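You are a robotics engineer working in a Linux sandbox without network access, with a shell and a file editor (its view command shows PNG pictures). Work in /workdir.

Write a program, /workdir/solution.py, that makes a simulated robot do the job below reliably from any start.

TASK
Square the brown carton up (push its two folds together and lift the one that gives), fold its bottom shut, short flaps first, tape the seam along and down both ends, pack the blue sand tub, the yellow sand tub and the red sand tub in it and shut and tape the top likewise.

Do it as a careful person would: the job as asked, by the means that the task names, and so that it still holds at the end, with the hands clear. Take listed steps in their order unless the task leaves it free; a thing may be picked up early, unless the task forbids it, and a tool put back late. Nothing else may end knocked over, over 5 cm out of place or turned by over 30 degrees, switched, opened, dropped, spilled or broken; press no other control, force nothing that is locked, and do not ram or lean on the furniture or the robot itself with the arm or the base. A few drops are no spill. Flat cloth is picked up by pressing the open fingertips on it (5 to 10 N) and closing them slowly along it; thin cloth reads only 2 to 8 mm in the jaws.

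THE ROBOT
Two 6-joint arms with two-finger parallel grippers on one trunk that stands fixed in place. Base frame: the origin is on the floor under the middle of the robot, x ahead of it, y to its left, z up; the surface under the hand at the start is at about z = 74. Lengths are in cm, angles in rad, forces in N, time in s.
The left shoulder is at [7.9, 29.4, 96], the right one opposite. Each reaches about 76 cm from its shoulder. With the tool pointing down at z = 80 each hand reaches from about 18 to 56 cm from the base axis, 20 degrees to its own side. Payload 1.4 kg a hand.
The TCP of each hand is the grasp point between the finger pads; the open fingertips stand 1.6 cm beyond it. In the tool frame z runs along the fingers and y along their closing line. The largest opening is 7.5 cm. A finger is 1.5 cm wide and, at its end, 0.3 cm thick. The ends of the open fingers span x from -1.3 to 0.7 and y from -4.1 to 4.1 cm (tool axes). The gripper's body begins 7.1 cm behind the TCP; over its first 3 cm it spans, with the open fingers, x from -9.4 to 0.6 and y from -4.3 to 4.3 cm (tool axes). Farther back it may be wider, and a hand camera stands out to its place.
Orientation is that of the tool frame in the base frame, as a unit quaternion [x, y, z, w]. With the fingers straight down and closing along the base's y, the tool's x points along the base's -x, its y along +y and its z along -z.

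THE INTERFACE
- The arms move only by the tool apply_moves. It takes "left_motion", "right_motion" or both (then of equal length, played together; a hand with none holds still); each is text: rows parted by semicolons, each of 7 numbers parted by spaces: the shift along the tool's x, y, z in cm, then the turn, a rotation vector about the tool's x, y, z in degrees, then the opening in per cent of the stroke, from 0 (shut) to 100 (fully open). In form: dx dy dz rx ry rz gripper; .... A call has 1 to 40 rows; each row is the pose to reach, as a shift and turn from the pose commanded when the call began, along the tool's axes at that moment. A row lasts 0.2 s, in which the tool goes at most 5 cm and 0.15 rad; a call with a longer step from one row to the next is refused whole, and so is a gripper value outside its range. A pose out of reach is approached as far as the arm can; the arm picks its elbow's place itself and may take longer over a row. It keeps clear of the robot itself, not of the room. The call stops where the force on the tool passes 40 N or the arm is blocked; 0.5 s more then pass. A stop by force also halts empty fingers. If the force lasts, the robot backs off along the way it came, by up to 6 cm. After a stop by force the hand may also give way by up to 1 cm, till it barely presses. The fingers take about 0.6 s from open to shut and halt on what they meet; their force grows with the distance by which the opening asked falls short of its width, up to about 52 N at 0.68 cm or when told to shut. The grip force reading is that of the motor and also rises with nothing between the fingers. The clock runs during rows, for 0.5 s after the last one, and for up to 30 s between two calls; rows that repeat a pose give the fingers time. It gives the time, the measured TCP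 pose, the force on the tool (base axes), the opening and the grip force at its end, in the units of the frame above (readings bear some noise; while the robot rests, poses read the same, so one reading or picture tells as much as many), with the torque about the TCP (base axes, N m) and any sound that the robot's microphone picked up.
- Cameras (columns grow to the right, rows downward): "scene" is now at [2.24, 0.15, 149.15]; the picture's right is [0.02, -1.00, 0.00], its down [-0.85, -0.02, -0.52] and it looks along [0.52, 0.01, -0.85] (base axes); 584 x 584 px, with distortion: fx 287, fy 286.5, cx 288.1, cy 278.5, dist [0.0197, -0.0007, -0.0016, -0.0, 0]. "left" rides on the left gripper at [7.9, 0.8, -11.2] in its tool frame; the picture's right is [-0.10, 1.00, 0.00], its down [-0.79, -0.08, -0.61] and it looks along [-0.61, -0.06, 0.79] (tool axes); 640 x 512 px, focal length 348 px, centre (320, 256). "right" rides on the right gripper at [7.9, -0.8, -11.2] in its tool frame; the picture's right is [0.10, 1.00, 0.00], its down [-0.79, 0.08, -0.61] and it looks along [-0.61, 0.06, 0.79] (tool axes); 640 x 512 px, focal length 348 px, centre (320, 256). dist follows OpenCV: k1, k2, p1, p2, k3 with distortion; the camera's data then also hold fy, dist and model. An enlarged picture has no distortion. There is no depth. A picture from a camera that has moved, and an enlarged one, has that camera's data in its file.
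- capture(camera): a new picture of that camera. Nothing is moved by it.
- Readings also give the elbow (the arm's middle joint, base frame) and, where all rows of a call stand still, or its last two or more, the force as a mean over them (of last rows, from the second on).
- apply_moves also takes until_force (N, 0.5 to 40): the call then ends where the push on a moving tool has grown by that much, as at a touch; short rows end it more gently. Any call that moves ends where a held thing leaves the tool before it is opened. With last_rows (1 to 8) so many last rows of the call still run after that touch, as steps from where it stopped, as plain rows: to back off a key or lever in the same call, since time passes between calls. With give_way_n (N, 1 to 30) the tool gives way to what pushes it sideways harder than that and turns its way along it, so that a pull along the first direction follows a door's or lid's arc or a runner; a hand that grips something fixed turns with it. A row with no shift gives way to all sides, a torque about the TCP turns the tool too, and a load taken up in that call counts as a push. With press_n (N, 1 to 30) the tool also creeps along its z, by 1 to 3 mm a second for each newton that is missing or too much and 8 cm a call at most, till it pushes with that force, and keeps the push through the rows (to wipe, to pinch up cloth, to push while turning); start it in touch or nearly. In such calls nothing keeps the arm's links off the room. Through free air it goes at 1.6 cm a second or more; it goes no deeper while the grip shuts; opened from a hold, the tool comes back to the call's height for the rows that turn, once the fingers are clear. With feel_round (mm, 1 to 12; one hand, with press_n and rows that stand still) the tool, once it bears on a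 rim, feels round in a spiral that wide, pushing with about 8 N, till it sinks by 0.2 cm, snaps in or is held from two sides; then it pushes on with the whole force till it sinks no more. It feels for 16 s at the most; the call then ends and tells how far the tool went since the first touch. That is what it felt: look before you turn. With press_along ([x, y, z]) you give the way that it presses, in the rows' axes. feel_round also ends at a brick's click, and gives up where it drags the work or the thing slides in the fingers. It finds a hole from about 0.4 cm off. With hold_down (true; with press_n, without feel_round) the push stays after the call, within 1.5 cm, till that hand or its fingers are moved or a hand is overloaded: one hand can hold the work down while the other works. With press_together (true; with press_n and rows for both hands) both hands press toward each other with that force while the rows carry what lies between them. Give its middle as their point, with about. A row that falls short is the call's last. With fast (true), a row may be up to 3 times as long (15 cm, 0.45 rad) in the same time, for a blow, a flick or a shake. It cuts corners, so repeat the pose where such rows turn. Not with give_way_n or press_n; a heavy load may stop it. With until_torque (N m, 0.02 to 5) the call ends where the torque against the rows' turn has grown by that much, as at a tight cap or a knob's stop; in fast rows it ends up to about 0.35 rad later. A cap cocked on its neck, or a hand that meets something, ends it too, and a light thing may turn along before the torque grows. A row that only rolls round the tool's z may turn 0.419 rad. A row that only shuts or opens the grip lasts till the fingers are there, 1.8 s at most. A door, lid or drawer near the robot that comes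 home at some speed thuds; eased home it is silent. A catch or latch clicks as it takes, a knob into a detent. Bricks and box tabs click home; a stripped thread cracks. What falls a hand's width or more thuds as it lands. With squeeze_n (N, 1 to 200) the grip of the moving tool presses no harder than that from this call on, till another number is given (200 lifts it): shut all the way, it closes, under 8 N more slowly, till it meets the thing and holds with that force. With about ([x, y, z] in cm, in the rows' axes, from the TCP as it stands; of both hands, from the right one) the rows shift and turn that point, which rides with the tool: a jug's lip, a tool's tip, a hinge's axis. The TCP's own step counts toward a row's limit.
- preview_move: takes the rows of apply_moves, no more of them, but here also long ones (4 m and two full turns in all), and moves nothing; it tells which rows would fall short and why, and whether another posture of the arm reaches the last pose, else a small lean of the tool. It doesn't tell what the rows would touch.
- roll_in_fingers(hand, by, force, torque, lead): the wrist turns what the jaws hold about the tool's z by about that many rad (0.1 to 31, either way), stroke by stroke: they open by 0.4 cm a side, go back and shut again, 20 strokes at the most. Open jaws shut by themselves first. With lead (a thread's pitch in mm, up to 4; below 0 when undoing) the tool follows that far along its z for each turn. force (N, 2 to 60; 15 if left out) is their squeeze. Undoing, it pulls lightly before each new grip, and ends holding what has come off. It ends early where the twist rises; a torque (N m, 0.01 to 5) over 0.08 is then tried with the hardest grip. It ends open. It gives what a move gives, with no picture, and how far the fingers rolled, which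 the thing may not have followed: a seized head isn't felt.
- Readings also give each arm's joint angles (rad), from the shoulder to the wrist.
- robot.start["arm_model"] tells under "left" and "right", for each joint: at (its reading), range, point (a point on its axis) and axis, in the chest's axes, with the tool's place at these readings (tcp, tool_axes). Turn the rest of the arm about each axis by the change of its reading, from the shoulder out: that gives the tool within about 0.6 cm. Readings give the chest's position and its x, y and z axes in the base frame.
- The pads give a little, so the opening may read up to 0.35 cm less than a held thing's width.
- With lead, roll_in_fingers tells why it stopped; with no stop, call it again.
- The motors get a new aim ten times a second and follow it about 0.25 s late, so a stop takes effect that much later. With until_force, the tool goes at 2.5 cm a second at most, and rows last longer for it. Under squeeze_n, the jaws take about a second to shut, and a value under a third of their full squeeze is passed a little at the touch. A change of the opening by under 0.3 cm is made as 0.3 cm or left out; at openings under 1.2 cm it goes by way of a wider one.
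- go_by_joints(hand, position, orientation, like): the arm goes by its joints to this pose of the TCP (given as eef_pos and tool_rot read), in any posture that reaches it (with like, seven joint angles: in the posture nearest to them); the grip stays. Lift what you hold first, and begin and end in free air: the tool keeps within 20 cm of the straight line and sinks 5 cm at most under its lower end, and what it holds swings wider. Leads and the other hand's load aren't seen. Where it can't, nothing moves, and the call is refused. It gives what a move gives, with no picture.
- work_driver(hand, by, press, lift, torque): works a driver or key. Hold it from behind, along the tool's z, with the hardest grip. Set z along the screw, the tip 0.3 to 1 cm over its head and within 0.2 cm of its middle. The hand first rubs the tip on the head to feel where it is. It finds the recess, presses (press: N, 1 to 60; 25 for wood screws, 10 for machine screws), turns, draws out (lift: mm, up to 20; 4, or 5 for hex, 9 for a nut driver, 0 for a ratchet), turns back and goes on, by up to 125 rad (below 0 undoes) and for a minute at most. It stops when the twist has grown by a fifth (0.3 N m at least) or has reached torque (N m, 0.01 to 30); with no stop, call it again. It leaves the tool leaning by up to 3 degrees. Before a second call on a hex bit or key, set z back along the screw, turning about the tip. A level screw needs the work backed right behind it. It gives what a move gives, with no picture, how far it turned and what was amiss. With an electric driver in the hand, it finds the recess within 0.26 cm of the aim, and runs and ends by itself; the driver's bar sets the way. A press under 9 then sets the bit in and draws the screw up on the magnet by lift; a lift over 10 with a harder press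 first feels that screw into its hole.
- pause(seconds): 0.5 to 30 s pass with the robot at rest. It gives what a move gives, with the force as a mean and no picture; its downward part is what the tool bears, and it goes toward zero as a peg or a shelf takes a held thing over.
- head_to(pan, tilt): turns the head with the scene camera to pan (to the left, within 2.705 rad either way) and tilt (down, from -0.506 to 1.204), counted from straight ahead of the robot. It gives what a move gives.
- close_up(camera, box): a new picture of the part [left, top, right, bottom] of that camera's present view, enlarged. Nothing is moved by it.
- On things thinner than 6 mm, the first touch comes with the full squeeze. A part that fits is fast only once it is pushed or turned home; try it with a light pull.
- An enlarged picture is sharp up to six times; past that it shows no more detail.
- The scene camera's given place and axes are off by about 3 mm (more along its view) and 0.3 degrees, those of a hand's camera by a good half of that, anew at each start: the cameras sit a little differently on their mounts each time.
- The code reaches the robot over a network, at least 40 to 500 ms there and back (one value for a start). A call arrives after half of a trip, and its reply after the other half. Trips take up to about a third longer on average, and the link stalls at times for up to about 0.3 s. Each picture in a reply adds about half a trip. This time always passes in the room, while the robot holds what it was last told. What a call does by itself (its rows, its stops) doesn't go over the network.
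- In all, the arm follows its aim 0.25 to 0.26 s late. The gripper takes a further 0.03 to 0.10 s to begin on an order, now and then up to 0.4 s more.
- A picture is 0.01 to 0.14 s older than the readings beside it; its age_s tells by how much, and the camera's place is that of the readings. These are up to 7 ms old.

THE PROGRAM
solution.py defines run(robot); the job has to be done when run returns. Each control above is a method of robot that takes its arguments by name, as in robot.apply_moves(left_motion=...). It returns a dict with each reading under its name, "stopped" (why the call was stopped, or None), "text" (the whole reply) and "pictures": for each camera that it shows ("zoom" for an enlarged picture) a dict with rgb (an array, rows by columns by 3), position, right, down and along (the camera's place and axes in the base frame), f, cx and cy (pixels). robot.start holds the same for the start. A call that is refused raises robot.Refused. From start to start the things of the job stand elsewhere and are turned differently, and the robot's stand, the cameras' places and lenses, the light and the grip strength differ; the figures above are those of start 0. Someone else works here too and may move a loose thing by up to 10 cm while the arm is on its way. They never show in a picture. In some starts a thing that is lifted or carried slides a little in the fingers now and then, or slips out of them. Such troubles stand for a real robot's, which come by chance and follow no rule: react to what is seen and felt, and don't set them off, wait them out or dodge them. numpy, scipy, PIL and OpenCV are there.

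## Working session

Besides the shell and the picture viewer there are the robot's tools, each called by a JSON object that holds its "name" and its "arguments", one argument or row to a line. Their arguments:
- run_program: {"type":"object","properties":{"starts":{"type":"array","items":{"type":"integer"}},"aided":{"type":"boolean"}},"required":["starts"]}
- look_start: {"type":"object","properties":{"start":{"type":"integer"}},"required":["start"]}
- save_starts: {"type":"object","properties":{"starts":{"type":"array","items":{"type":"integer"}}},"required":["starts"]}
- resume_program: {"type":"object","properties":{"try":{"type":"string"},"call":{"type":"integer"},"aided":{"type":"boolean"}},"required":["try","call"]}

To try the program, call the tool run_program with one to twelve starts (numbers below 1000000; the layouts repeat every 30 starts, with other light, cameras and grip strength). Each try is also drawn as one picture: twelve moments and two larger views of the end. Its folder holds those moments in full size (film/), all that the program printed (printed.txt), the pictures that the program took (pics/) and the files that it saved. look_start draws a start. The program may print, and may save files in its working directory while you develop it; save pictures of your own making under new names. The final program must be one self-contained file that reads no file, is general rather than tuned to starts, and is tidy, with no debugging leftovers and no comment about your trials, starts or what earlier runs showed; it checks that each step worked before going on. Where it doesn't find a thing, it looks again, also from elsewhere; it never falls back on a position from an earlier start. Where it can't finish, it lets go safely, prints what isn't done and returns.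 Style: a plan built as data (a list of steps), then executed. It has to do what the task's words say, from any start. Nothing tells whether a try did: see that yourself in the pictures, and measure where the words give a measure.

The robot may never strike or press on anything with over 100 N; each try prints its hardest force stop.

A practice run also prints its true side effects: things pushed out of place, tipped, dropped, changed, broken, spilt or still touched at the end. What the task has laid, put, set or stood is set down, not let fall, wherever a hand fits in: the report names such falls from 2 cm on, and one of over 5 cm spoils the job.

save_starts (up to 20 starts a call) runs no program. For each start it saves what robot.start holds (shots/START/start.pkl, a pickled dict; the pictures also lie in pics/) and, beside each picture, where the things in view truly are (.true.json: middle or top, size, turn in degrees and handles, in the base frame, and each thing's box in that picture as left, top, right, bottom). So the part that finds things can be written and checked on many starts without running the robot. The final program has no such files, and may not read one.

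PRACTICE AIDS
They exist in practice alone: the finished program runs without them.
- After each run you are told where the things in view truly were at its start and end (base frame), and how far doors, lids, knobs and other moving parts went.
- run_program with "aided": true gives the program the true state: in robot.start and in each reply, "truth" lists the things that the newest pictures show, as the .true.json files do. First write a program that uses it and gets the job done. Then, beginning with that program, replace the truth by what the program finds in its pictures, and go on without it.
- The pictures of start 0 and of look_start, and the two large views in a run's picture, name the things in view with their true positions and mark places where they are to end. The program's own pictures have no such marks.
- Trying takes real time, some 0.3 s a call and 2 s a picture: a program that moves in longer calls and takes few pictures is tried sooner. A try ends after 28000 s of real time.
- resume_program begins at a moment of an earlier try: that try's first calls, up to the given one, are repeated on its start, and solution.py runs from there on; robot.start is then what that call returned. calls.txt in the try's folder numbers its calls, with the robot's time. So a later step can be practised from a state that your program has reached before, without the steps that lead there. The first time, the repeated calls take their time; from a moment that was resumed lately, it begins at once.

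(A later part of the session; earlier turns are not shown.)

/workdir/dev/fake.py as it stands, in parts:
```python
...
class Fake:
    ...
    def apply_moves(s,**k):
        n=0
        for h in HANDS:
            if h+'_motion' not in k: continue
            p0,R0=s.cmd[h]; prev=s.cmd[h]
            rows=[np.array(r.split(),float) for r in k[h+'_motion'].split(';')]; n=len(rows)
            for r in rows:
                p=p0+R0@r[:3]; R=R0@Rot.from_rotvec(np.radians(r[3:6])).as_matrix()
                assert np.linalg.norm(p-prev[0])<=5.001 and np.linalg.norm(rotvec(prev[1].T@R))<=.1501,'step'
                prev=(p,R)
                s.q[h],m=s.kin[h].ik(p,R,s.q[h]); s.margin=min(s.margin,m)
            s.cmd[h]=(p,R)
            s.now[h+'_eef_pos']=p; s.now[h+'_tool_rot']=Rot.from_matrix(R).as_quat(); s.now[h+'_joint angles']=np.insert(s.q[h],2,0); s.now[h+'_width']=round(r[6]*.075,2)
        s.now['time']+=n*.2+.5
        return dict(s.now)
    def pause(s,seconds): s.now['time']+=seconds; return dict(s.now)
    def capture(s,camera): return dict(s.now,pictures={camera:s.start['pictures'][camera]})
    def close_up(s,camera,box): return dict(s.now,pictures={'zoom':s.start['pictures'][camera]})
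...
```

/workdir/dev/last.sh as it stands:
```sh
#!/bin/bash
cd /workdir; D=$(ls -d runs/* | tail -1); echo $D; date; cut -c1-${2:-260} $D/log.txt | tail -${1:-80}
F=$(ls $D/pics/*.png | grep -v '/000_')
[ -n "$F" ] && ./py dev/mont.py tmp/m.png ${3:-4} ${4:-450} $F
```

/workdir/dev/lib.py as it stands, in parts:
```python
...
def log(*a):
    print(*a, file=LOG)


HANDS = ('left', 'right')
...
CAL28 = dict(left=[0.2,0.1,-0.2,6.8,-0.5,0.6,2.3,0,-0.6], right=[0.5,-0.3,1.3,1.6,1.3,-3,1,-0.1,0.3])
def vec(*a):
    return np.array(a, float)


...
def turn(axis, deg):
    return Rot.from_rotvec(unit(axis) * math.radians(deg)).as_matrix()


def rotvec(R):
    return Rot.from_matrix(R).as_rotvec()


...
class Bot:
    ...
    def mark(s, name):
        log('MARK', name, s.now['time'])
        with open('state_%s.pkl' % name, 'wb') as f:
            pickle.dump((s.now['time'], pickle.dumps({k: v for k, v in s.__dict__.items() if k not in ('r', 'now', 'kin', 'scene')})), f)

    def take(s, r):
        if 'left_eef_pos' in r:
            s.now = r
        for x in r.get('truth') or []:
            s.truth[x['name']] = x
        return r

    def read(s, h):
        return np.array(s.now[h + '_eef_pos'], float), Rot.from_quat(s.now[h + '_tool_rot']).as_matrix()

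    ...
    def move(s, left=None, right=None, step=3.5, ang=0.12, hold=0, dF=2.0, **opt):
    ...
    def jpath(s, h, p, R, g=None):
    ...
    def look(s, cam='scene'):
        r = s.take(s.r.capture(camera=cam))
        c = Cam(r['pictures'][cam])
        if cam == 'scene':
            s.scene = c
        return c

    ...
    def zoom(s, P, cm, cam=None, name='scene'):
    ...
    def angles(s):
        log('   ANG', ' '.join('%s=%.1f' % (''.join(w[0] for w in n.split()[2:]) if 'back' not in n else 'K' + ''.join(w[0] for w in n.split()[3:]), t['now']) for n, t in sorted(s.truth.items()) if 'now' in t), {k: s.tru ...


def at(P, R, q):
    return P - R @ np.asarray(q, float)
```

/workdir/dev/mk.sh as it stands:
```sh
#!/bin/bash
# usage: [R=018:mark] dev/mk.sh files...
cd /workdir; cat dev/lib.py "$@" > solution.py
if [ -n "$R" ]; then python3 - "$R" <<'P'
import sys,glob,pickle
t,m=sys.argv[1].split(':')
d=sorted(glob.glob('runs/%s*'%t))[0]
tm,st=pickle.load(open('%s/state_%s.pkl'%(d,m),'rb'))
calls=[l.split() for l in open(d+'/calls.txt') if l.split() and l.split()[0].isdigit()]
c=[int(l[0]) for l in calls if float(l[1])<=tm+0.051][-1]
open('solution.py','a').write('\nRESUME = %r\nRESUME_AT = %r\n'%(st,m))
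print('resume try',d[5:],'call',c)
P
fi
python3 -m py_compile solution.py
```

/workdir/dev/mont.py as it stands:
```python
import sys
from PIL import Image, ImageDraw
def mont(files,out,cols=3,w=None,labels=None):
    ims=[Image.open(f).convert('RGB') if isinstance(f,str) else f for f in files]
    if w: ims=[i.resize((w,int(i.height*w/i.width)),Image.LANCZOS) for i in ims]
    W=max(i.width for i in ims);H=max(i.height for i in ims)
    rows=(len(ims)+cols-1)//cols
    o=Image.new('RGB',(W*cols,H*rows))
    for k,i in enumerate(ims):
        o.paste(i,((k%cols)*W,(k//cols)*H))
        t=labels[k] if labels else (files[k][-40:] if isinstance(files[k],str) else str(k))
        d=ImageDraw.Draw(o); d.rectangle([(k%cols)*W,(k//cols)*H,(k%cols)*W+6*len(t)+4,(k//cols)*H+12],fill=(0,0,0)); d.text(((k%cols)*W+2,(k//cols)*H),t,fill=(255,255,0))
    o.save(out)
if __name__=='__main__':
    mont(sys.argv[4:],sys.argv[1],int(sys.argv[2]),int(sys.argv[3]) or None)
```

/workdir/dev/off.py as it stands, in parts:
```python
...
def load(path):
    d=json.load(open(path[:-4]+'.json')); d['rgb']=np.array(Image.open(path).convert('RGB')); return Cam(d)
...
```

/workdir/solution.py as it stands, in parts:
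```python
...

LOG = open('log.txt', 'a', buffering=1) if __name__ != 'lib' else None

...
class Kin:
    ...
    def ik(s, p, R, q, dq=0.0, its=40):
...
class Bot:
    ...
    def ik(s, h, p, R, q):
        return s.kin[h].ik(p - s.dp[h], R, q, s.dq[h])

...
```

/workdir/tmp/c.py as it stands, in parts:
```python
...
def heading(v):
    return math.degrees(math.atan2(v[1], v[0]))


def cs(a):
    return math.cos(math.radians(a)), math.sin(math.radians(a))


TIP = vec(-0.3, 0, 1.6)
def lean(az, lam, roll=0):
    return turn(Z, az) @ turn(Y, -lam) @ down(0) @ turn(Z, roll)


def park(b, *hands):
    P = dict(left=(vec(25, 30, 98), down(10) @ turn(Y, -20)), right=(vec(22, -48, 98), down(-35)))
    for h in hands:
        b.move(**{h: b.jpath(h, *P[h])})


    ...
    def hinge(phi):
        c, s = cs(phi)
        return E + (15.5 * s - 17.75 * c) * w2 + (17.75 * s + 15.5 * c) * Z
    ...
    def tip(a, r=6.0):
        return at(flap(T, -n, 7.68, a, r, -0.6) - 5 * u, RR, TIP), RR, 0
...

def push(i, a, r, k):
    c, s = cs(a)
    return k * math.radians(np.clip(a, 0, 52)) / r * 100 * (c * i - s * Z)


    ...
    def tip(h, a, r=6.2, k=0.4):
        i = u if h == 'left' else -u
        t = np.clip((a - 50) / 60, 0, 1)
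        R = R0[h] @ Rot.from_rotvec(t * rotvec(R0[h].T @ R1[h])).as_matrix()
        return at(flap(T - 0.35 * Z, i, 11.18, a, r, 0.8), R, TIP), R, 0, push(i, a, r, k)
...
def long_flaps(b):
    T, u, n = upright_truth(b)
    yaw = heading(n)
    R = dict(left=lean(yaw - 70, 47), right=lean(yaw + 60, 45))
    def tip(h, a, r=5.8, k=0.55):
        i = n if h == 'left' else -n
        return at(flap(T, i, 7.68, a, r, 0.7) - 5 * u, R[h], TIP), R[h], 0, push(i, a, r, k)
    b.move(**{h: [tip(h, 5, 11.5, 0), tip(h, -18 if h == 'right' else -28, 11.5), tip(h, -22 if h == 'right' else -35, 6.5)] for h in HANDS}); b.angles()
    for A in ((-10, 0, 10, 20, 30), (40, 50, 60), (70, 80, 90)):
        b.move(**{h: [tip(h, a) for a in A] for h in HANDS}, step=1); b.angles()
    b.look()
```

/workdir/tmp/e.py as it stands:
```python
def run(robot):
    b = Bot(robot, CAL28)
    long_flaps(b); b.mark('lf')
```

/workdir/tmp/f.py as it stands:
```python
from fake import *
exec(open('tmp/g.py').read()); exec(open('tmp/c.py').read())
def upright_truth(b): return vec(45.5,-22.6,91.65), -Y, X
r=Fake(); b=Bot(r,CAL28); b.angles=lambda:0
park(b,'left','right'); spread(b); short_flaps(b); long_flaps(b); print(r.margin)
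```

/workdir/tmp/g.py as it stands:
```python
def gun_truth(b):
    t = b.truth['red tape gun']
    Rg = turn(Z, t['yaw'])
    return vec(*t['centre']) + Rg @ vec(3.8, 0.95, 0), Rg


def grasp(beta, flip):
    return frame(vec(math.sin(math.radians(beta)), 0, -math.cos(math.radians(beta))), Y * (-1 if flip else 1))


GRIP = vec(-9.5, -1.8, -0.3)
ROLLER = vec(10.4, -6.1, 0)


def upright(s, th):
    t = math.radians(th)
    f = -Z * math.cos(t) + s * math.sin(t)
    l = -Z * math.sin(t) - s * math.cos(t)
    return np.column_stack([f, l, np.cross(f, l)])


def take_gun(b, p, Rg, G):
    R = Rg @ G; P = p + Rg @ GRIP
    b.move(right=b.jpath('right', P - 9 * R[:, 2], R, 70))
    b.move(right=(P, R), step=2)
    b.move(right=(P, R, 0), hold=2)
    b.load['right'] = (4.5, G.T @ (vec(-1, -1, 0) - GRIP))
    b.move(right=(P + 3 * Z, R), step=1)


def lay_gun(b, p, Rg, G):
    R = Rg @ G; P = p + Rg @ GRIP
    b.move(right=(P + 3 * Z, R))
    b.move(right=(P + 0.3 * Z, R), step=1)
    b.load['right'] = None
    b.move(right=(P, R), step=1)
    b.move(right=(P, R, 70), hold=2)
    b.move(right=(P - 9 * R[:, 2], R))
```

```bash
cd /workdir
python3 - <<'E'
s=open('/workdir/tmp/c.py').read()
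s=s.replace('''def push(i, a, r, k):
    c, s = cs(a)''','''def push(i, a, r, k, lag=0):
    c, s = cs(a - lag)''')
s=s.replace("def tip(h, a, r=5.8, k=0.55):","def tip(h, a, r=6.2, k=0.66):").replace("- 5 * u, R[h], TIP), R[h], 0, push(i, a, r, k)","- 5 * u, R[h], TIP), R[h], 0, push(i, a, r, k, 15)")
s=s.replace("R = dict(left=lean(yaw - 70, 47), right=lean(yaw + 60, 45))","R = dict(left=lean(yaw - 55, 47), right=lean(yaw + 60, 45))")
s=s.replace('''(70, 80, 90)):
        b.move(**{h: [tip(h, a) for a in A] for h in HANDS}, step=1); b.angles()
    b.look()
''','''(70, 80), (90, 95)):
        b.move(**{h: [tip(h, a) for a in A] for h in HANDS}, step=1); b.angles()
    b.look(); b.mark('held')
    for _ in range(3):
        b.take(b.r.pause(seconds=30)); b.angles()
    b.move(**{h: [tip(h, 70, k=0.3), tip(h, 45, k=0), tip(h, 20, 7.5, 0), tip(h, 10, 11, 0)] for h in HANDS}); b.angles()
    b.take(b.r.pause(seconds=20)); b.look(); b.angles()
''')
open('/workdir/tmp/c.py','w').write(s)
E
./py tmp/f.py | cut -c1-120 | tail -2; R=025:sf dev/mk.sh tmp/g.py tmp/c.py tmp/e.py; rm -f state_*.pkl
```

```text
t55 r goal [ 46.3 -18.8  92.7] err [-4.1 -1.1 -4.1] [-4. 12. -1.] ff [-1.7  0.  -9.5] F [1. 0. 0.] w 0.0
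MARK held 54.9
resume try 025_start28 call 43Traceback (most recent call last):
  File "/workdir/tmp/f.py", line 5, in <module>
    park(b,'left','right'); spread(b); short_flaps(b); long_flaps(b); print(r.margin)
                                                       ~~~~~~~~~~^^^
  File "<string>", line 161, in long_flaps
  File "/workdir/dev/lib.py", line 141, in mark
    pickle.dump((s.now['time'], pickle.dumps({k: v for k, v in s.__dict__.items() if k not in ('r', 'now', 'kin', 'scene')})), f)
                                ~~~~~~~~~~~~^^^^^^^^^^^^^^^^^^^^^^^^^^^^^^^^^^^^^^^^^^^^^^^^^^^^^^^^^^^^^^^^^^^^^^^^^^^^^^^^
_pickle.PicklingError: Can't pickle <function <lambda> at 0x7f9405d75760>: attribute lookup <lambda> on __main__ failed
```

{"name": "resume_program", "arguments": {
  "try": "025_start28",
  "call": 43,
  "aided": true
}}

```text
start 28: the program ran to its end; ended at 245 s after 13 calls; force stops 0; side effects: none; picture: runs/027_start28/film.png
truly, at the start (base frame, cm): brown carton middle [51.5, -16.0, 74.2], turned -90.0 degrees; blue sand tub middle [49.5, 13.7, 76.5], turned -109.0 degrees; brown carton inside top [47.0, -16.0, 81.8], turned -90.0 degrees; yellow sand tub middle [52.3, 4.3, 76.5], turned -71.0 degrees; red sand tub middle [58.5, 12.0, 76.5], turned -102.0 degrees; brown carton left bottom flap middle [43.0, -12.5, 74.8], turned to 0.0 degrees (shut 90.0, open 0.0); brown carton front bottom flap middle [42.6, -16.0, 74.2], turned to 0.0 degrees (shut 90.0, open 0.0); brown carton back bottom flap middle [42.6, -31.0, 75.1], turned to 0.0 degrees (shut 90.0, open 0.0); brown carton left wall middle [51.5, -12.5, 74.8], turned to 2.0 degrees (shut 90.0, open 0.0); brown carton back wall middle [51.5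, -31.0, 75.1], turned to 178.0 degrees (shut 90.0, open 0.0); brown carton left top flap middle [60.0, -12.5, 74.8], turned to 0.0 degrees (shut 90.0, open 0.0); brown carton front top flap middle [60.4, -16.0, 74.2], turned to 0.0 degrees (shut 90.0, open 0.0); folded yellow t-shirt middle [51.8, 35.8, 77.1], turned -89.0 degrees; folded yellow t-shirt middle [52.9, 35.1, 75.0], turned -91.0 degrees; brown carton back top flap middle [60.4, -31.0, 75.1], turned to 0.0 degrees (shut 90.0, open 0.0); order tray middle [53.5, 9.0, 74.6], turned -90.0 degrees
truly, at the end (base frame, cm): brown carton middle [37.0, -22.6, 86.6], turned -91.0 degrees; blue sand tub middle [49.5, 13.7, 76.5], turned -109.0 degrees; yellow sand tub middle [52.3, 4.3, 76.5], turned -71.0 degrees; red sand tub middle [58.5, 12.0, 76.5], turned -102.0 degrees; brown carton back bottom flap middle [49.3, -23.2, 94.0], turned to 53.3 degrees (shut 90.0, open 0.0); brown carton front bottom flap middle [40.1, -22.6, 94.0], turned to 53.2 degrees (shut 90.0, open 0.0); brown carton left bottom flap middle [44.7, -15.5, 91.4], turned to 88.2 degrees (shut 90.0, open 0.0); brown carton back wall middle [52.4, -23.2, 86.6], turned to 91.5 degrees (shut 90.0, open 0.0); brown carton right bottom flap middle [44.7, -30.3, 91.4], turned to 89.3 degrees (shut 90.0, open 0.0); brown carton left wall middle [44.9, -11.7, 86.6], turned to 88.5 degrees (shut 90.0, open 0.0); brown carton front top flap middle [37.1, -22.6, 77.8], turned to 0.7 degrees (shut 90.0, open 0.0); brown carton left top flap middle [44.9, -11.7, 78.2], turned to -0.0 degrees (shut 90.0, open 0.0); order tray middle [53.5, 9.0, 74.6], turned -90.0 degrees; green fabric paint middle [78.0, -37.0, 77.9], turned -90.0 degrees; red tape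 gun middle [56.0, -53.9, 76.9], turned 5.0 degrees
truly, parts that move: brown carton left bottom flap turns from 90 (shut) to 0 (open) degrees: 0 at the start, 0 to 90 on the way, 88.2 at the end; brown carton front bottom flap turns from 90 (shut) to 0 (open) degrees: 0 at the start, -11.7 to 90.3 on the way, 53.2 at the end; brown carton back bottom flap turns from 90 (shut) to 0 (open) degrees: 0 at the start, -0.9 to 90.3 on the way, 53.3 at the end; brown carton left wall turns from 90 (shut) to 0 (open) degrees: 2 at the start, 2 to 89.3 on the way, 88.5 at the end; brown carton back wall turns from 90 (shut) to 0 (open) degrees: 178 at the start, 90.7 to 178 on the way, 91.5 at the end; brown carton left top flap turns from 90 (shut) to 0 (open) degrees: 0 at the start, 0 to 0 on the way, -0 at the end; brown carton front top flap turns from 90 (shut) to 0 (open) degrees: 0 at the start, -1.6 to 4.7 on the way, 0.7 at the end; brown carton back top flap turns from 90 (shut) to 0 (open) degrees: 0 at the start, -3.4 to 3 on the way, 0.8 at the end
```

```bash
cd /workdir && dev/last.sh
```

```text
runs/027_start28
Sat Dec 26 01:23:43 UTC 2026
CARTON [ 45.2 -22.7  86.6] [ 0.03 -1.   -0.  ] [-0. -0. -1.] 87.4
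   ANG Kbf=-0.9 Ktf=0.7 Kw=92.6 fbf=-11.7 ftf=0.1 lbf=83.9 ltf=-0.0 lw=87.4 rbf=89.4 rtf=0.0 rw=87.4 {'centre': [37.5, -22.6, 86.6], 'yaw': -88.0, 'tilt': 90}
t119 l goal [ 32.2 -17.   97.4] err [ 0.  -0.   0.4] [-0. -0. -0.] F [-0. -1.  4.] w 0.0
t119 r goal [ 55.1 -18.6  98.3] err [-0.1 -0.  -0. ] [-0.  0.  0.] F [ 8. -0.  3.] w 0.0
   ANG Kbf=-0.2 Ktf=0.7 Kw=92.6 fbf=-11.7 ftf=0.2 lbf=83.8 ltf=-0.0 lw=87.4 rbf=89.3 rtf=0.0 rw=87.4 {'centre': [37.5, -22.6, 86.6], 'yaw': -88.0, 'tilt': 90}
t122 l goal [ 39.  -16.8  98.2] err [-0.5  0.1  0. ] [ 0.  0. -0.] ff [ 5.4  0.2 -1.4] F [-7.  1.  2.] w 0.0
t122 r goal [ 49.6 -18.7  98.3] err [-0.2  0.  -0.2] [-0.  1.  0.] ff [-5.4 -0.2 -1.4] F [ 7. -0.  3.] w 0.0
   ANG Kbf=30.8 Ktf=0.9 Kw=90.7 fbf=22.6 ftf=0.3 lbf=84.2 ltf=-0.0 lw=89.3 rbf=89.3 rtf=0.0 rw=89.3 {'centre': [37.0, -22.8, 86.6], 'yaw': -90.0, 'tilt': 90}
t125 l goal [ 41.5 -16.7  96.2] err [-0.6  0.1 -0.3] [ 1. -0. -1.] ff [ 6.8  0.2 -6.8] F [-8.  0.  8.] w 0.0
t125 r goal [ 47.  -18.8  96.3] err [-0.3 -0.5 -0.8] [-0.  3. -3.] ff [-6.8 -0.2 -6.8] F [11. -3.  8.] w 0.0
   ANG Kbf=67.0 Ktf=0.7 Kw=90.7 fbf=59.4 ftf=0.6 lbf=88.0 ltf=-0.0 lw=89.3 rbf=89.3 rtf=0.0 rw=89.3 {'centre': [36.9, -22.7, 86.6], 'yaw': -91.0, 'tilt': 90}
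t126 l goal [ 42.5 -16.7  94.3] err [-1.5 -0.1 -0.6] [ 3. -1. -3.] ff [ 4.1  0.1 -8.8] F [-9.  1.  8.] w 0.0
t126 r goal [ 46.1 -18.8  94.3] err [ 0.9 -1.4 -0.9] [-1.  2. -6.] ff [-4.1 -0.1 -8.8] F [12. -1.  6.] w 0.0
   ANG Kbf=88.2 Ktf=-3.4 Kw=90.7 fbf=86.7 ftf=4.7 lbf=89.6 ltf=-0.0 lw=89.3 rbf=89.6 rtf=0.0 rw=89.3 {'centre': [36.4, -22.7, 86.6], 'yaw': -91.0, 'tilt': 90}
t128 l goal [ 42.8 -16.7  92.7] err [-1.7 -0.6  0.6] [ 1. -0. -3.] ff [ 1.7  0.1 -9.5] F [-8. -1. 12.] w 0.0
t128 r goal [ 45.8 -18.9  92.7] err [ 1.9 -1.4  0.5] [-1. -1. -5.] ff [-1.7 -0.1 -9.5] F [12. -2. 10.] w 0.0
   ANG Kbf=90.3 Ktf=3.0 Kw=90.8 fbf=90.3 ftf=-1.6 lbf=90.0 ltf=-0.0 lw=89.2 rbf=90.0 rtf=0.0 rw=89.2 {'centre': [37.2, -22.7, 86.6], 'yaw': -91.0, 'tilt': 90}
MARK held 127.8
   ANG Kbf=90.3 Ktf=2.9 Kw=90.8 fbf=90.3 ftf=-1.6 lbf=90.0 ltf=-0.0 lw=89.2 rbf=90.0 rtf=0.0 rw=89.2 {'centre': [37.2, -22.7, 86.6], 'yaw': -91.0, 'tilt': 90}
   ANG Kbf=90.3 Ktf=2.9 Kw=90.9 fbf=90.3 ftf=-1.5 lbf=90.0 ltf=-0.0 lw=89.1 rbf=90.0 rtf=0.0 rw=89.1 {'centre': [37.2, -22.7, 86.6], 'yaw': -91.0, 'tilt': 90}
   ANG Kbf=90.3 Ktf=2.8 Kw=90.9 fbf=90.3 ftf=-1.5 lbf=90.0 ltf=-0.0 lw=89.1 rbf=90.0 rtf=0.0 rw=89.1 {'centre': [37.2, -22.7, 86.6], 'yaw': -91.0, 'tilt': 90}
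t223 l goal [ 37.7 -16.8 103.5] err [-0.1  0.1  0. ] [ 0.  0. -0.] F [-4.  6. -4.] w 0.0
t223 r goal [ 50.8 -18.7 103.5] err [-0.1 -0.2  0.2] [-0. -0. -0.] F [ 6. -1.  3.] w 0.0
   ANG Kbf=53.3 Ktf=0.8 Kw=91.5 fbf=53.2 ftf=0.7 lbf=88.2 ltf=-0.0 lw=88.5 rbf=89.3 rtf=0.0 rw=88.5 {'centre': [37.0, -22.6, 86.6], 'yaw': -91.0, 'tilt': 90}
   ANG Kbf=53.3 Ktf=0.8 Kw=91.5 fbf=53.2 ftf=0.7 lbf=88.2 ltf=-0.0 lw=88.5 rbf=89.3 rtf=0.0 rw=88.5 {'centre': [37.0, -22.6, 86.6], 'yaw': -91.0, 'tilt': 90}
MARK lf 244.1
```

```bash
cd /workdir
grep -l "upright(" tmp/*.py runs/019*/*.py 2>/dev/null; sed -n '/^def run/,$p' runs/019_start28/solution.py 2>/dev/null | cut -c1-200 | head -40; ls runs/019_start28
```

```text
tmp/g.py
runs/019_start28/solution.py
def run(robot):
    b = Bot(robot, CAL28)
    G = grasp(20, 1); s = Y
    def pose(c, th):
        Rg = upright(s, th)
        return c + Rg @ (GRIP - ROLLER), Rg @ G
    RO = frame(vec(0.55, -0.75, -0.45), vec(0.75, 0.55, 0))
    b.move(left=b.jpath('left', vec(45, -6, 87), RO, 100))
    b.mark('obs')
    for th in (-30, 10, 35):
        b.move(right=pose(vec(52, -36, 79), th), step=2)
        b.move(right=pose(vec(52, -36, 76.0), th) + (0, -9 * Z), step=1, hold=3)
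        b.angles()
        b.move(right=pose(vec(52, -29, 76.0), th), step=1)
        b.move(right=pose(vec(52, -27, 78), th) + (0, 0 * Z), step=1)
        c = b.look('left'); b.angles()
        b.zoom(vec(52, -30, 77), 10, c, 'left')

RESUME = b'\x80\x04\x95\xc3\x13\x00\x00\x00\x00\x00\x00}\x94(\x8c\x05truth\x94}\x94(\x8c\x0cbrown carton\x94}\x94(\x8c\x04name\x94\x8c\x0cbrown carton\x94\x8c\x06centre\x94]\x94(G@I\x99\x99\x99\x99\x9
RESUME_AT = 'up'
calls.txt
film
film.png
log.txt
pics
printed.txt
solution.py
state_obs.pkl
```

```bash
cd /workdir && cat > tmp/t.py <<'E'
G1 = grasp(20, 1)


def gun_pose(c, s, th):
    Rg = upright(s, th)
    return c + Rg @ (GRIP - ROLLER), Rg @ G1


def fetch_gun(b):
    b.look()
    p, Rg = gun_truth(b)
    G = grasp(15, 0)
    take_gun(b, p, Rg, G)
    R2 = turn(Z, 55); p2 = vec(47, -59, 76.9 + GRIP[2]) - R2 @ GRIP
    lay_gun(b, p2, R2, G)
    b.move(right=(b.aim['right'][0] + 4 * Z,))
    take_gun(b, p2, R2, G1)
    b.move(right=(b.aim['right'][0] + 12 * Z,))


def hold_flaps(b, T, u, n, F=10):
    R = lean(heading(n) - 80, 47)
    P = T - 7.5 * u
    b.move(left=b.jpath('left', at(P + 8 * Z, R, TIP), R, 75))
    b.move(left=[(at(P + 4.3 * Z, R, TIP), R, 75), (at(P + 2.5 * Z, R, TIP), R, 55, -0.5 * F * Z), (at(P + 0.6 * Z, R, TIP), R, 40, -F * Z)], step=1); b.angles()
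E
cat > tmp/e.py <<'E'
def run(robot):
    b = Bot(robot, CAL28)
    b.move(right=(b.aim['right'][0] - 22 * Y - 5 * X,))
    park(b, 'right')
    T, u, n = upright_truth(b)
    b.m['box'] = T, u, n
    fetch_gun(b)
    s = -u
    b.move(right=b.jpath('right', *gun_pose(T + 17 * u - 3 * Z, s, 0)))
    b.mark('gun')
    hold_flaps(b, T, u, n)
    b.look()
    for F in (12, 14, 16):
        b.move(left=(None, None, None, -F * Z)); b.angles()
    b.mark('hold')
    b.look()
E
cat > tmp/f.py <<'E'
from fake import *
for f in sys.argv[1:]: exec(open(f).read())
def upright_truth(b): return vec(45.,-22.6,91.65), -Y, X
def gun_truth(b): return vec(59.7,-52.6,76.9), turn(Z,5)
Bot.angles=lambda s:0; Bot.mark=lambda s,n:0
r=Fake(); run(r); print(r.margin)
E
./py tmp/f.py tmp/g.py tmp/c.py tmp/t.py tmp/e.py | cut -c1-120 | tail -6; R=027:lf dev/mk.sh tmp/g.py tmp/c.py tmp/t.py tmp/e.py
```

```text
t17 r goal [ 45.7 -60.9  89.3] err [ 0.1  0.  -0. ] [ 0. -0.  0.] F [1. 0. 0.] w 5.25
t24 r goal [ 45.2 -61.5  85.1] err [ 0.1  0.  -0. ] [ 0. -0.  0.] F [1. 0. 0.] w 5.25
t25 r goal [ 47.  -59.   76.6] err [ 0.1  0.  -0. ] [ 0. -0.  0.] F [1. 0. 0.] w 5.25
t26 r goal [ 47.  -59.   76.6] err [ 0.1  0.  -0. ] [ 0. -0.  0.] F [1. 0. 0.] w 0.0
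t27 r goal [ 47.  -59.   79.6] err [1.  0.6 2.2] [ 3. -4. -0.] F [1. 0. 0.] w 0.0
UNREACHABLE right 3 4 [ 47.  -59.   91.6] [-0.83  1.37  0.03  1.54  1.21  1.4 ] -0.113
resume try 027_start28 call 55Traceback (most recent call last):
  File "/workdir/tmp/f.py", line 6, in <module>
    r=Fake(); run(r); print(r.margin)
              ~~~^^^
  File "<string>", line 7, in run
  File "<string>", line 18, in fetch_gun
  File "/workdir/dev/lib.py", line 204, in move
    raise RuntimeError('unreachable')
RuntimeError: unreachable
```

```bash
cd /workdir && sed -i "s/b.move(right=(b.aim\['right'\]\[0\] + 12 \* Z,))/b.move(right=(b.aim['right'][0] + vec(-6, 2, 6),))/" tmp/t.py && sed -i "s/b.move(right=b.jpath('right', \*gun_pose(T + 17 \* u - 3 \* Z, s, 0)))/w = b.jpath('right', *gun_pose(T + 19 * u - 3 * Z, s, 0)); [log('roller', np.round(p + R @ G1.T @ (ROLLER - GRIP))) for p, R, g in w]; b.move(right=w)/" tmp/e.py; ./py tmp/f.py tmp/g.py tmp/c.py tmp/t.py tmp/e.py | cut -c1-120 | tail -16; R=027:lf dev/mk.sh tmp/g.py tmp/c.py tmp/t.py tmp/e.py
```

```text
t25 r goal [ 47.  -59.   76.6] err [ 0.1  0.  -0. ] [ 0. -0.  0.] F [1. 0. 0.] w 5.25
t26 r goal [ 47.  -59.   76.6] err [ 0.1  0.  -0. ] [ 0. -0.  0.] F [1. 0. 0.] w 0.0
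t27 r goal [ 47.  -59.   79.6] err [1.  0.6 2.2] [ 3. -4. -0.] F [1. 0. 0.] w 0.0
t29 r goal [ 41.  -57.   85.6] err [0.9 0.7 1.9] [ 3. -4. -0.] F [1. 0. 0.] w 0.0
roller [ 52. -37.  90.]
roller [ 48. -34.  90.]
roller [ 44. -33.  89.]
roller [ 43. -37.  87.]
roller [ 45. -42.  89.]
t34 r goal [ 45.3 -45.9 108.5] err [ 0.8 -0.3  3.6] [-4. -6.  1.] F [1. 0. 0.] w 0.0
t39 l goal [ 44.8 -13.7 100.5] err [ 0.  0. -0.] [-0.  0.  0.] F [-1.  0.  0.] w 5.62
t42 l goal [ 44.8 -13.7  93.1] err [-2.4  3.4 -6.7] [11.  8.  1.] ff [  0.   0. -10.] F [-1.  0.  0.] w 3.0
t43 l goal [ 44.8 -13.7  93.1] err [-3.   4.1 -7.9] [13. 10.  2.] ff [  0.   0. -12.] F [-1.  0.  0.] w 3.0
t44 l goal [ 44.8 -13.7  93.1] err [-3.6  4.9 -9. ] [15. 12.  2.] ff [  0.   0. -14.] F [-1.  0.  0.] w 3.0
t44 l goal [ 44.8 -13.7  93.1] err [ -4.3   5.7 -10.1] [18. 13.  2.] ff [  0.   0. -16.] F [-1.  0.  0.] w 3.0
0.05415706565768641
resume try 027_start28 call 55
```

```bash
cd /workdir && cat >> tmp/t.py <<'E'


def swing(b, c1, R1, n=6):
    p0, R0 = b.aim['right']
    arm = G1.T @ (ROLLER - GRIP)
    c0, rv = p0 + R0 @ arm, rotvec(R0.T @ R1)
    Rs = [R0 @ Rot.from_rotvec(rv * i / n).as_matrix() for i in range(1, n + 1)]
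    return [(c0 + (c1 - c0) * (i + 1) / n - R @ arm, R) for i, R in enumerate(Rs)]
E
python3 - <<'E'
import re
s=open('/workdir/tmp/e.py').read()
s=re.sub(r"w = b.jpath.*\n","b.move(right=swing(b, T + 19 * u - 3 * Z, gun_pose(T, s, 0)[1]))\n",s)
open('/workdir/tmp/e.py','w').write(s)
E
./py tmp/f.py tmp/g.py tmp/c.py tmp/t.py tmp/e.py | cut -c1-120 | tail -8; R=027:lf dev/mk.sh tmp/g.py tmp/c.py tmp/t.py tmp/e.py
```

```text
t29 r goal [ 41.  -57.   85.6] err [0.9 0.7 1.9] [ 3. -4. -0.] F [1. 0. 0.] w 0.0
t34 r goal [ 45.3 -45.9 108.6] err [ 0.8 -0.3  3.6] [-4. -6.  1.] F [1. 0. 0.] w 0.0
t39 l goal [ 44.8 -13.7 100.5] err [ 0.  0. -0.] [-0.  0.  0.] F [-1.  0.  0.] w 5.62
t42 l goal [ 44.8 -13.7  93.1] err [-2.4  3.4 -6.7] [11.  8.  1.] ff [  0.   0. -10.] F [-1.  0.  0.] w 3.0
t43 l goal [ 44.8 -13.7  93.1] err [-3.   4.1 -7.9] [13. 10.  2.] ff [  0.   0. -12.] F [-1.  0.  0.] w 3.0
t43 l goal [ 44.8 -13.7  93.1] err [-3.6  4.9 -9. ] [15. 12.  2.] ff [  0.   0. -14.] F [-1.  0.  0.] w 3.0
t44 l goal [ 44.8 -13.7  93.1] err [ -4.3   5.7 -10.1] [18. 13.  2.] ff [  0.   0. -16.] F [-1.  0.  0.] w 3.0
0.05415706565768641
resume try 027_start28 call 55
```

{"name": "resume_program", "arguments": {
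  "try": "027_start28",
  "call": 55,
  "aided": true
}}

```text
start 28: the program crashed; ended at 244 s after 0 calls; force stops 0; side effects: none; picture: runs/028_start28/film.png
truly, at the start (base frame, cm): brown carton middle [51.5, -16.0, 74.2], turned -90.0 degrees; blue sand tub middle [49.5, 13.7, 76.5], turned -109.0 degrees; brown carton inside top [47.0, -16.0, 81.8], turned -90.0 degrees; yellow sand tub middle [52.3, 4.3, 76.5], turned -71.0 degrees; red sand tub middle [58.5, 12.0, 76.5], turned -102.0 degrees; brown carton left bottom flap middle [43.0, -12.5, 74.8], turned to 0.0 degrees (shut 90.0, open 0.0); brown carton front bottom flap middle [42.6, -16.0, 74.2], turned to 0.0 degrees (shut 90.0, open 0.0); brown carton back bottom flap middle [42.6, -31.0, 75.1], turned to 0.0 degrees (shut 90.0, open 0.0); brown carton left wall middle [51.5, -12.5, 74.8], turned to 2.0 degrees (shut 90.0, open 0.0); brown carton back wall middle [51.5, -31.0, 75.1], turned to 178.0 degrees (shut 90.0, open 0.0); brown carton left top flap middle [60.0, -12.5, 74.8], turned to 0.0 degrees (shut 90.0, open 0.0); brown carton front top flap middle [60.4, -16.0, 74.2], turned to 0.0 degrees (shut 90.0, open 0.0); folded yellow t-shirt middle [51.8, 35.8, 77.1], turned -89.0 degrees; folded yellow t-shirt middle [52.9, 35.1, 75.0], turned -91.0 degrees; brown carton back top flap middle [60.4, -31.0, 75.1], turned to 0.0 degrees (shut 90.0, open 0.0); order tray middle [53.5, 9.0, 74.6], turned -90.0 degrees
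truly, at the end (base frame, cm): brown carton middle [37.0, -22.6, 86.6], turned -91.0 degrees; blue sand tub middle [49.5, 13.7, 76.5], turned -109.0 degrees; yellow sand tub middle [52.3, 4.3, 76.5], turned -71.0 degrees; red sand tub middle [58.5, 12.0, 76.5], turned -102.0 degrees; brown carton back bottom flap middle [49.3, -23.2, 94.0], turned to 53.3 degrees (shut 90.0, open 0.0); brown carton front bottom flap middle [40.1, -22.6, 94.0], turned to 53.2 degrees (shut 90.0, open 0.0); brown carton left bottom flap middle [44.7, -15.5, 91.4], turned to 88.2 degrees (shut 90.0, open 0.0); brown carton back wall middle [52.4, -23.2, 86.6], turned to 91.5 degrees (shut 90.0, open 0.0); brown carton right bottom flap middle [44.7, -30.3, 91.4], turned to 89.3 degrees (shut 90.0, open 0.0); brown carton left wall middle [44.9, -11.7, 86.6], turned to 88.5 degrees (shut 90.0, open 0.0); brown carton front top flap middle [37.1, -22.6, 77.8], turned to 0.7 degrees (shut 90.0, open 0.0); brown carton left top flap middle [44.9, -11.7, 78.2], turned to -0.0 degrees (shut 90.0, open 0.0); order tray middle [53.5, 9.0, 74.6], turned -90.0 degrees; green fabric paint middle [78.0, -37.0, 77.9], turned -90.0 degrees; red tape gun middle [56.0, -53.9, 76.9], turned 5.0 degrees
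truly, parts that move: brown carton left bottom flap turns from 90 (shut) to 0 (open) degrees: 0 at the start, 0 to 90 on the way, 88.2 at the end; brown carton front bottom flap turns from 90 (shut) to 0 (open) degrees: 0 at the start, -11.7 to 90.3 on the way, 53.2 at the end; brown carton back bottom flap turns from 90 (shut) to 0 (open) degrees: 0 at the start, -0.9 to 90.3 on the way, 53.3 at the end; brown carton left wall turns from 90 (shut) to 0 (open) degrees: 2 at the start, 2 to 89.3 on the way, 88.5 at the end; brown carton back wall turns from 90 (shut) to 0 (open) degrees: 178 at the start, 90.7 to 178 on the way, 91.5 at the end; brown carton left top flap turns from 90 (shut) to 0 (open) degrees: 0 at the start, 0 to 0 on the way, -0 at the end; brown carton front top flap turns from 90 (shut) to 0 (open) degrees: 0 at the start, -1.6 to 4.7 on the way, 0.7 at the end; brown carton back top flap turns from 90 (shut) to 0 (open) degrees: 0 at the start, -3.4 to 3 on the way, 0.8 at the end
Traceback (most recent call last):
  File "solution.py", line 507, in run
    b.move(right=(b.aim['right'][0] - 22 * Y - 5 * X,))
    ~~~~~~^^^^^^^^^^^^^^^^^^^^^^^^^^^^^^^^^^^^^^^^^^^^^
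  File "solution.py", line 204, in move
    raise RuntimeError('unreachable')
RuntimeError: unreachable
```

```bash
cd /workdir && dev/last.sh 80 260 3 584
```

```text
runs/028_start28
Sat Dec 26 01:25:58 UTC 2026
UNREACHABLE right 6 7 [ 45.8 -40.7 103.5] [-0.49  0.51  1.03  1.54  0.76 -1.5 ] -0.011ls: cannot access 'runs/028_start28/pics/*.png': No such file or directory
```

```bash
cd /workdir && cat > dev/dry.py <<'E'
import sys,os,pickle
from fake import *
os.makedirs('/tmp/dry',exist_ok=True); os.chdir('/tmp/dry')
g={'__name__':'lib'}; exec(compile(open('/workdir/solution.py').read(),'solution.py','exec'),g); g['LOG']=sys.stdout
r=Fake(); truth=[]
if 'RESUME' in g:
    st=pickle.loads(g['RESUME']); truth=list(st['truth'].values())
    for h in HANDS:
        k=r.kin[h]; p,R=st['cmd'][h]; side=1 if h=='right' else -1
        az=side*math.atan2(p[1]-k.pt[0][1],p[0]-k.pt[0][0])
        q,m=max((k.ik(p,R,vec(az,.5,1.6,.3,a,c)) for a,c in ((1.57,0),(1,1.2),(1,-1.2),(2.2,1.2),(2.2,-1.2))),key=lambda t:t[1])
        r.q[h]=q; r.cmd[h]=(p,R); r.now[h+'_eef_pos']=p; r.now[h+'_tool_rot']=Rot.from_matrix(R).as_quat(); r.now[h+'_joint angles']=np.insert(q,2,0)
    pics=r.start['pictures']; r.start=dict(r.now); r.start['pictures']=pics
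r.now['truth']=truth
g['Bot'].angles=lambda s:0; g['Bot'].mark=lambda s,n:0
try: g['run'](r); print('DRY OK margin',round(r.margin,2),'time',round(r.now['time']))
except Exception as e:
    import traceback; print('DRY FAIL',repr(e),[ (f.name,f.lineno) for f in traceback.extract_tb(e.__traceback__)][1:])
E
sed -i "s/    b.move(right=(b.aim\['right'\]\[0\] - 22 \* Y - 5 \* X,))/    b.move(right=(b.aim['right'][0] - 20 * Y - 5 * X, lean(30, 40)))/" tmp/e.py
echo './py dev/dry.py | cut -c1-140 | tail -${N:-2}' >> dev/mk.sh
R=027:lf dev/mk.sh tmp/g.py tmp/c.py tmp/t.py tmp/e.py
```

```text
resume try 027_start28 call 55
CARTON [ 44.7 -22.9  86.6] [-0.02 -1.   -0.  ] [-0. -0. -1.] 88.5
DRY FAIL KeyError('red tape gun') [('run', 511), ('fetch_gun', 482), ('gun_truth', 270)]
```

```bash
cd /workdir && sed -i "s/^r.now\['truth'\]=truth/if not any(t['name']=='red tape gun' for t in truth): truth.append(dict(name='red tape gun',centre=[56,-53.9,76.9],yaw=5))\nr.now['truth']=truth/" dev/dry.py && R=027:lf dev/mk.sh tmp/g.py tmp/c.py tmp/t.py tmp/e.py
```

```text
resume try 027_start28 call 55
t42 l goal [ 44.6 -14.1  93.1] err [ -4.2   5.7 -10. ] [18. 13.  2.] ff [  0.   0. -16.] F [-1.  0.  0.] w 3.0
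DRY OK margin 0.05 time 42
```

{"name": "resume_program", "arguments": {
  "try": "027_start28",
  "call": 55,
  "aided": true
}}

```text
start 28: the program ran to its end; ended at 295 s after 27 calls; force stops 0; side effects: sand carton back bottom is still touched; sand carton front bottom is still touched; tape gun is still touched; picture: runs/029_start28/film.png
truly, at the start (base frame, cm): brown carton middle [51.5, -16.0, 74.2], turned -90.0 degrees; blue sand tub middle [49.5, 13.7, 76.5], turned -109.0 degrees; brown carton inside top [47.0, -16.0, 81.8], turned -90.0 degrees; yellow sand tub middle [52.3, 4.3, 76.5], turned -71.0 degrees; red sand tub middle [58.5, 12.0, 76.5], turned -102.0 degrees; brown carton left bottom flap middle [43.0, -12.5, 74.8], turned to 0.0 degrees (shut 90.0, open 0.0); brown carton front bottom flap middle [42.6, -16.0, 74.2], turned to 0.0 degrees (shut 90.0, open 0.0); brown carton back bottom flap middle [42.6, -31.0, 75.1], turned to 0.0 degrees (shut 90.0, open 0.0); brown carton left wall middle [51.5, -12.5, 74.8], turned to 2.0 degrees (shut 90.0, open 0.0); brown carton back wall middle [51.5, -31.0, 75.1], turned to 178.0 degrees (shut 90.0, open 0.0); brown carton left top flap middle [60.0, -12.5, 74.8], turned to 0.0 degrees (shut 90.0, open 0.0); brown carton front top flap middle [60.4, -16.0, 74.2], turned to 0.0 degrees (shut 90.0, open 0.0); folded yellow t-shirt middle [51.8, 35.8, 77.1], turned -89.0 degrees; folded yellow t-shirt middle [52.9, 35.1, 75.0], turned -91.0 degrees; brown carton back top flap middle [60.4, -31.0, 75.1], turned to 0.0 degrees (shut 90.0, open 0.0); order tray middle [53.5, 9.0, 74.6], turned -90.0 degrees
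truly, at the end (base frame, cm): brown carton middle [37.1, -22.6, 86.6], turned -91.0 degrees; blue sand tub middle [49.5, 13.7, 76.5], turned -109.0 degrees; brown carton inside top [44.8, -22.7, 91.1], turned -91.0 degrees; yellow sand tub middle [52.3, 4.3, 76.5], turned -71.0 degrees; red sand tub middle [58.5, 12.0, 76.5], turned -102.0 degrees; brown carton left bottom flap middle [44.8, -15.5, 91.3], turned to 90.0 degrees (shut 90.0, open 0.0); brown carton left wall middle [44.9, -11.7, 86.6], turned to 88.2 degrees (shut 90.0, open 0.0); red tape gun middle [44.1, -48.1, 102.8], turned 49.0 degrees; brown carton front bottom flap middle [40.9, -22.6, 91.7], turned to 90.3 degrees (shut 90.0, open 0.0); brown carton back bottom flap middle [48.6, -23.2, 91.7], turned to 90.3 degrees (shut 90.0, open 0.0); brown carton back wall middle [52.5, -23.2, 86.6], turned to 91.8 degrees (shut 90.0, open 0.0); brown carton left top flap middle [44.9, -11.7, 78.1], turned to -0.0 degrees (shut 90.0, open 0.0); brown carton right bottom flap middle [44.8, -30.3, 91.3], turned to 90.0 degrees (shut 90.0, open 0.0); brown carton front top flap middle [37.1, -22.6, 77.8], turned to 0.6 degrees (shut 90.0, open 0.0); order tray middle [53.5, 9.0, 74.6], turned -90.0 degrees; tea towel middle [52.7, -73.9, 76.1], its own corners [[41.5, -74.5, 74.1], [50.6, -78.7, 74.1], [65.5, -76.2, 74.1], [51.2, -76.6, 79.9]], 20% lying open
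truly, parts that move: brown carton left bottom flap turns from 90 (shut) to 0 (open) degrees: 0 at the start, 0 to 90 on the way, 90 at the end; brown carton front bottom flap turns from 90 (shut) to 0 (open) degrees: 0 at the start, 0 to 90.3 on the way, 90.3 at the end; brown carton back bottom flap turns from 90 (shut) to 0 (open) degrees: 0 at the start, 0 to 90.3 on the way, 90.3 at the end; brown carton left wall turns from 90 (shut) to 0 (open) degrees: 2 at the start, 2 to 88.5 on the way, 88.2 at the end; brown carton back wall turns from 90 (shut) to 0 (open) degrees: 178 at the start, 91.5 to 178 on the way, 91.8 at the end; brown carton left top flap turns from 90 (shut) to 0 (open) degrees: 0 at the start, 0 to 0 on the way, -0 at the end; brown carton front top flap turns from 90 (shut) to 0 (open) degrees: 0 at the start, 0 to 0.7 on the way, 0.6 at the end; brown carton back top flap turns from 90 (shut) to 0 (open) degrees: 0 at the start, 0 to 0 on the way, 0 at the end
```

```bash
cd /workdir && dev/last.sh 80 260 3 584
```

```text
runs/029_start28
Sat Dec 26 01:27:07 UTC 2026
t246 r goal [ 45.8 -38.7 103.5] err [ 0.1 -0.2 -0.1] [-0.  0.  0.] F [ 5. -3.  4.] w 0.0
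t249 r goal [ 22. -48.  98.] err [ 0.1 -0.  -0.1] [0. 0. 0.] F [ 4. -2.  2.] w 0.0
CARTON [ 44.7 -22.9  86.6] [-0.02 -1.   -0.  ] [-0. -0. -1.] 88.5
   ANG Kbf=53.3 Kw=91.5 fbf=53.2 ftf=0.7 lbf=88.2 ltf=-0.0 lw=88.5 rbf=89.3 {'centre': [37.0, -22.6, 86.6], 'yaw': -91.0, 'tilt': 90}
t253 r goal [ 48.1 -55.4  85.3] err [-0.  -0.2  0.5] [-0.  0. -0.] F [-10.   8.  -2.] w 5.24
t254 r goal [ 50.4 -55.2  76.6] err [-0.   0.1  0.1] [0. 0. 0.] F [-5.  4.  0.] w 5.24
t256 r goal [ 50.4 -55.2  76.6] err [ 0.1 -0.3  0.1] [-0.  0. -0.] F [ 3. -2.  1.] w 2.18
t257 r goal [ 50.4 -55.2  79.6] err [ 0.2 -0.1 -0.2] [-0. -0.  0.] F [ 4. -1. -4.] w 2.18
t260 r goal [ 47.  -59.   79.6] err [0.2 0.  0.4] [-0. -1.  0.] F [ 1.  1. -4.] w 2.18
t261 r goal [ 47.  -59.   76.9] err [ 0.4 -0.1  0.5] [-0. -1.  0.] F [ 1. -0. -4.] w 2.18
t262 r goal [ 47.  -59.   76.6] err [ 0.1 -0.   0.2] [-1.  0.  0.] F [-6.  4. -0.] w 2.18
t264 r goal [ 47.  -59.   76.6] err [-0.  0. -0.] [-1.  0. -0.] F [ 1. -1.  1.] w 5.29
t265 r goal [ 45.7 -60.9  85.3] err [ 0.2  0.  -0.2] [-0.  0. -0.] F [-1.  2. -2.] w 5.29
t266 r goal [ 45.7 -60.9  89.3] err [ 0.1 -0.1  0.3] [-1. -0.  0.] F [ 1. -2.  0.] w 5.29
t274 r goal [ 45.2 -61.5  85.1] err [ 0.1 -0.  -0.1] [ 0. -0.  0.] F [-1.  2. -1.] w 5.29
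t275 r goal [ 47.  -59.   76.6] err [ 0.1 -0.3  0.4] [-1. -0.  0.] F [ 1. -1.  1.] w 5.29
t277 r goal [ 47.  -59.   76.6] err [ 0.  -0.3  0.3] [-0. -0.  0.] F [-2.  2.  0.] w 2.18
t278 r goal [ 47.  -59.   79.6] err [ 0.2  0.2 -0.2] [ 1. -1.  0.] F [-8.  9. -4.] w 2.18
t280 r goal [ 41.  -57.   85.6] err [0.4 0.3 0.2] [ 1. -0.  0.] F [ 2. -2. -7.] w 2.18
t285 r goal [ 44.5 -46.3 108.5] err [ 0.1 -0.2  0.1] [ 0. -0. -0.] F [ 3. -2. -3.] w 2.18
MARK gun 285.1
t287 l goal [ 44.6 -14.1 100.5] err [-0.2 -0.2  0.1] [-0. -0.  0.] F [-1.  1. -0.] w 5.57
t291 l goal [ 44.6 -14.1  93.1] err [-0.   0.   0.1] [ 0.  1. -0.] ff [  0.   0. -10.] F [-5.  5.  8.] w 3.0
   ANG Kbf=90.3 Kw=91.8 fbf=90.3 ftf=0.6 lbf=90.0 ltf=-0.0 lw=88.2 rbf=90.0 {'centre': [37.1, -22.6, 86.6], 'yaw': -91.0, 'tilt': 90}
t292 l goal [ 44.6 -14.1  93.1] err [-0.1 -0.   0. ] [0. 1. 0.] ff [  0.   0. -12.] F [ 2. -1. 12.] w 3.0
   ANG Kbf=90.3 Kw=91.8 fbf=90.3 ftf=0.6 lbf=90.0 ltf=-0.0 lw=88.2 rbf=90.0 {'centre': [37.1, -22.6, 86.6], 'yaw': -91.0, 'tilt': 90}
t293 l goal [ 44.6 -14.1  93.1] err [-0.1  0.  -0. ] [0. 1. 0.] ff [  0.   0. -14.] F [ 3. -3. 14.] w 3.0
   ANG Kbf=90.3 Kw=91.8 fbf=90.3 ftf=0.6 lbf=90.0 ltf=-0.0 lw=88.2 rbf=90.0 {'centre': [37.1, -22.6, 86.6], 'yaw': -91.0, 'tilt': 90}
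t294 l goal [ 44.6 -14.1  93.1] err [-0.2  0.1 -0.1] [ 0.  1. -0.] ff [  0.   0. -16.] F [ 2. -2. 15.] w 3.0
   ANG Kbf=90.3 Kw=91.8 fbf=90.3 ftf=0.6 lbf=90.0 ltf=-0.0 lw=88.2 rbf=90.0 {'centre': [37.1, -22.6, 86.6], 'yaw': -91.0, 'tilt': 90}
MARK hold 294.3
```

```bash
cd /workdir
cat > tmp/e.py <<'E'
def run(robot):
    b = Bot(robot, CAL28)
    T, u, n = upright_truth(b)
    s = -u
    E = T + 11.35 * u + 0.25 * Z
    def at_(c, th, F): return gun_pose(c, s, th) + (0, F)
    b.move(right=at_(E + 3 * u - 5 * Z, 3, 0 * s), step=1.5)
    b.move(right=at_(E + 1.2 * u - 5 * Z, 3, 5 * s), step=0.7, hold=4); b.angles()
    b.move(right=at_(E + 1.2 * u - 0.3 * Z, 0, 5 * s), step=0.7); b.angles()
    b.look()
    b.move(right=[at_(E + 1.2 * (cs(a)[0] * u + cs(a)[1] * Z), -a / 9, -(5 + a / 30) * (cs(a)[0] * u + cs(a)[1] * Z)) for a in (15, 30, 45, 60, 75, 90)], step=0.7); b.angles()
    b.mark('edge')
    b.move(right=at_(E + 1.2 * Z + 8 * s, -10, -8 * Z + 1 * s), step=0.7); b.angles()
    b.mark('mid')
    b.look(); b.zoom(E, 14)
    c = b.look('left'); b.look('right')
    log(b.now['text'])
E
R=029:hold dev/mk.sh tmp/g.py tmp/c.py tmp/t.py tmp/e.py
```

```text
resume try 029_start28 call 81

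DRY OK margin 0.89 time 13
```

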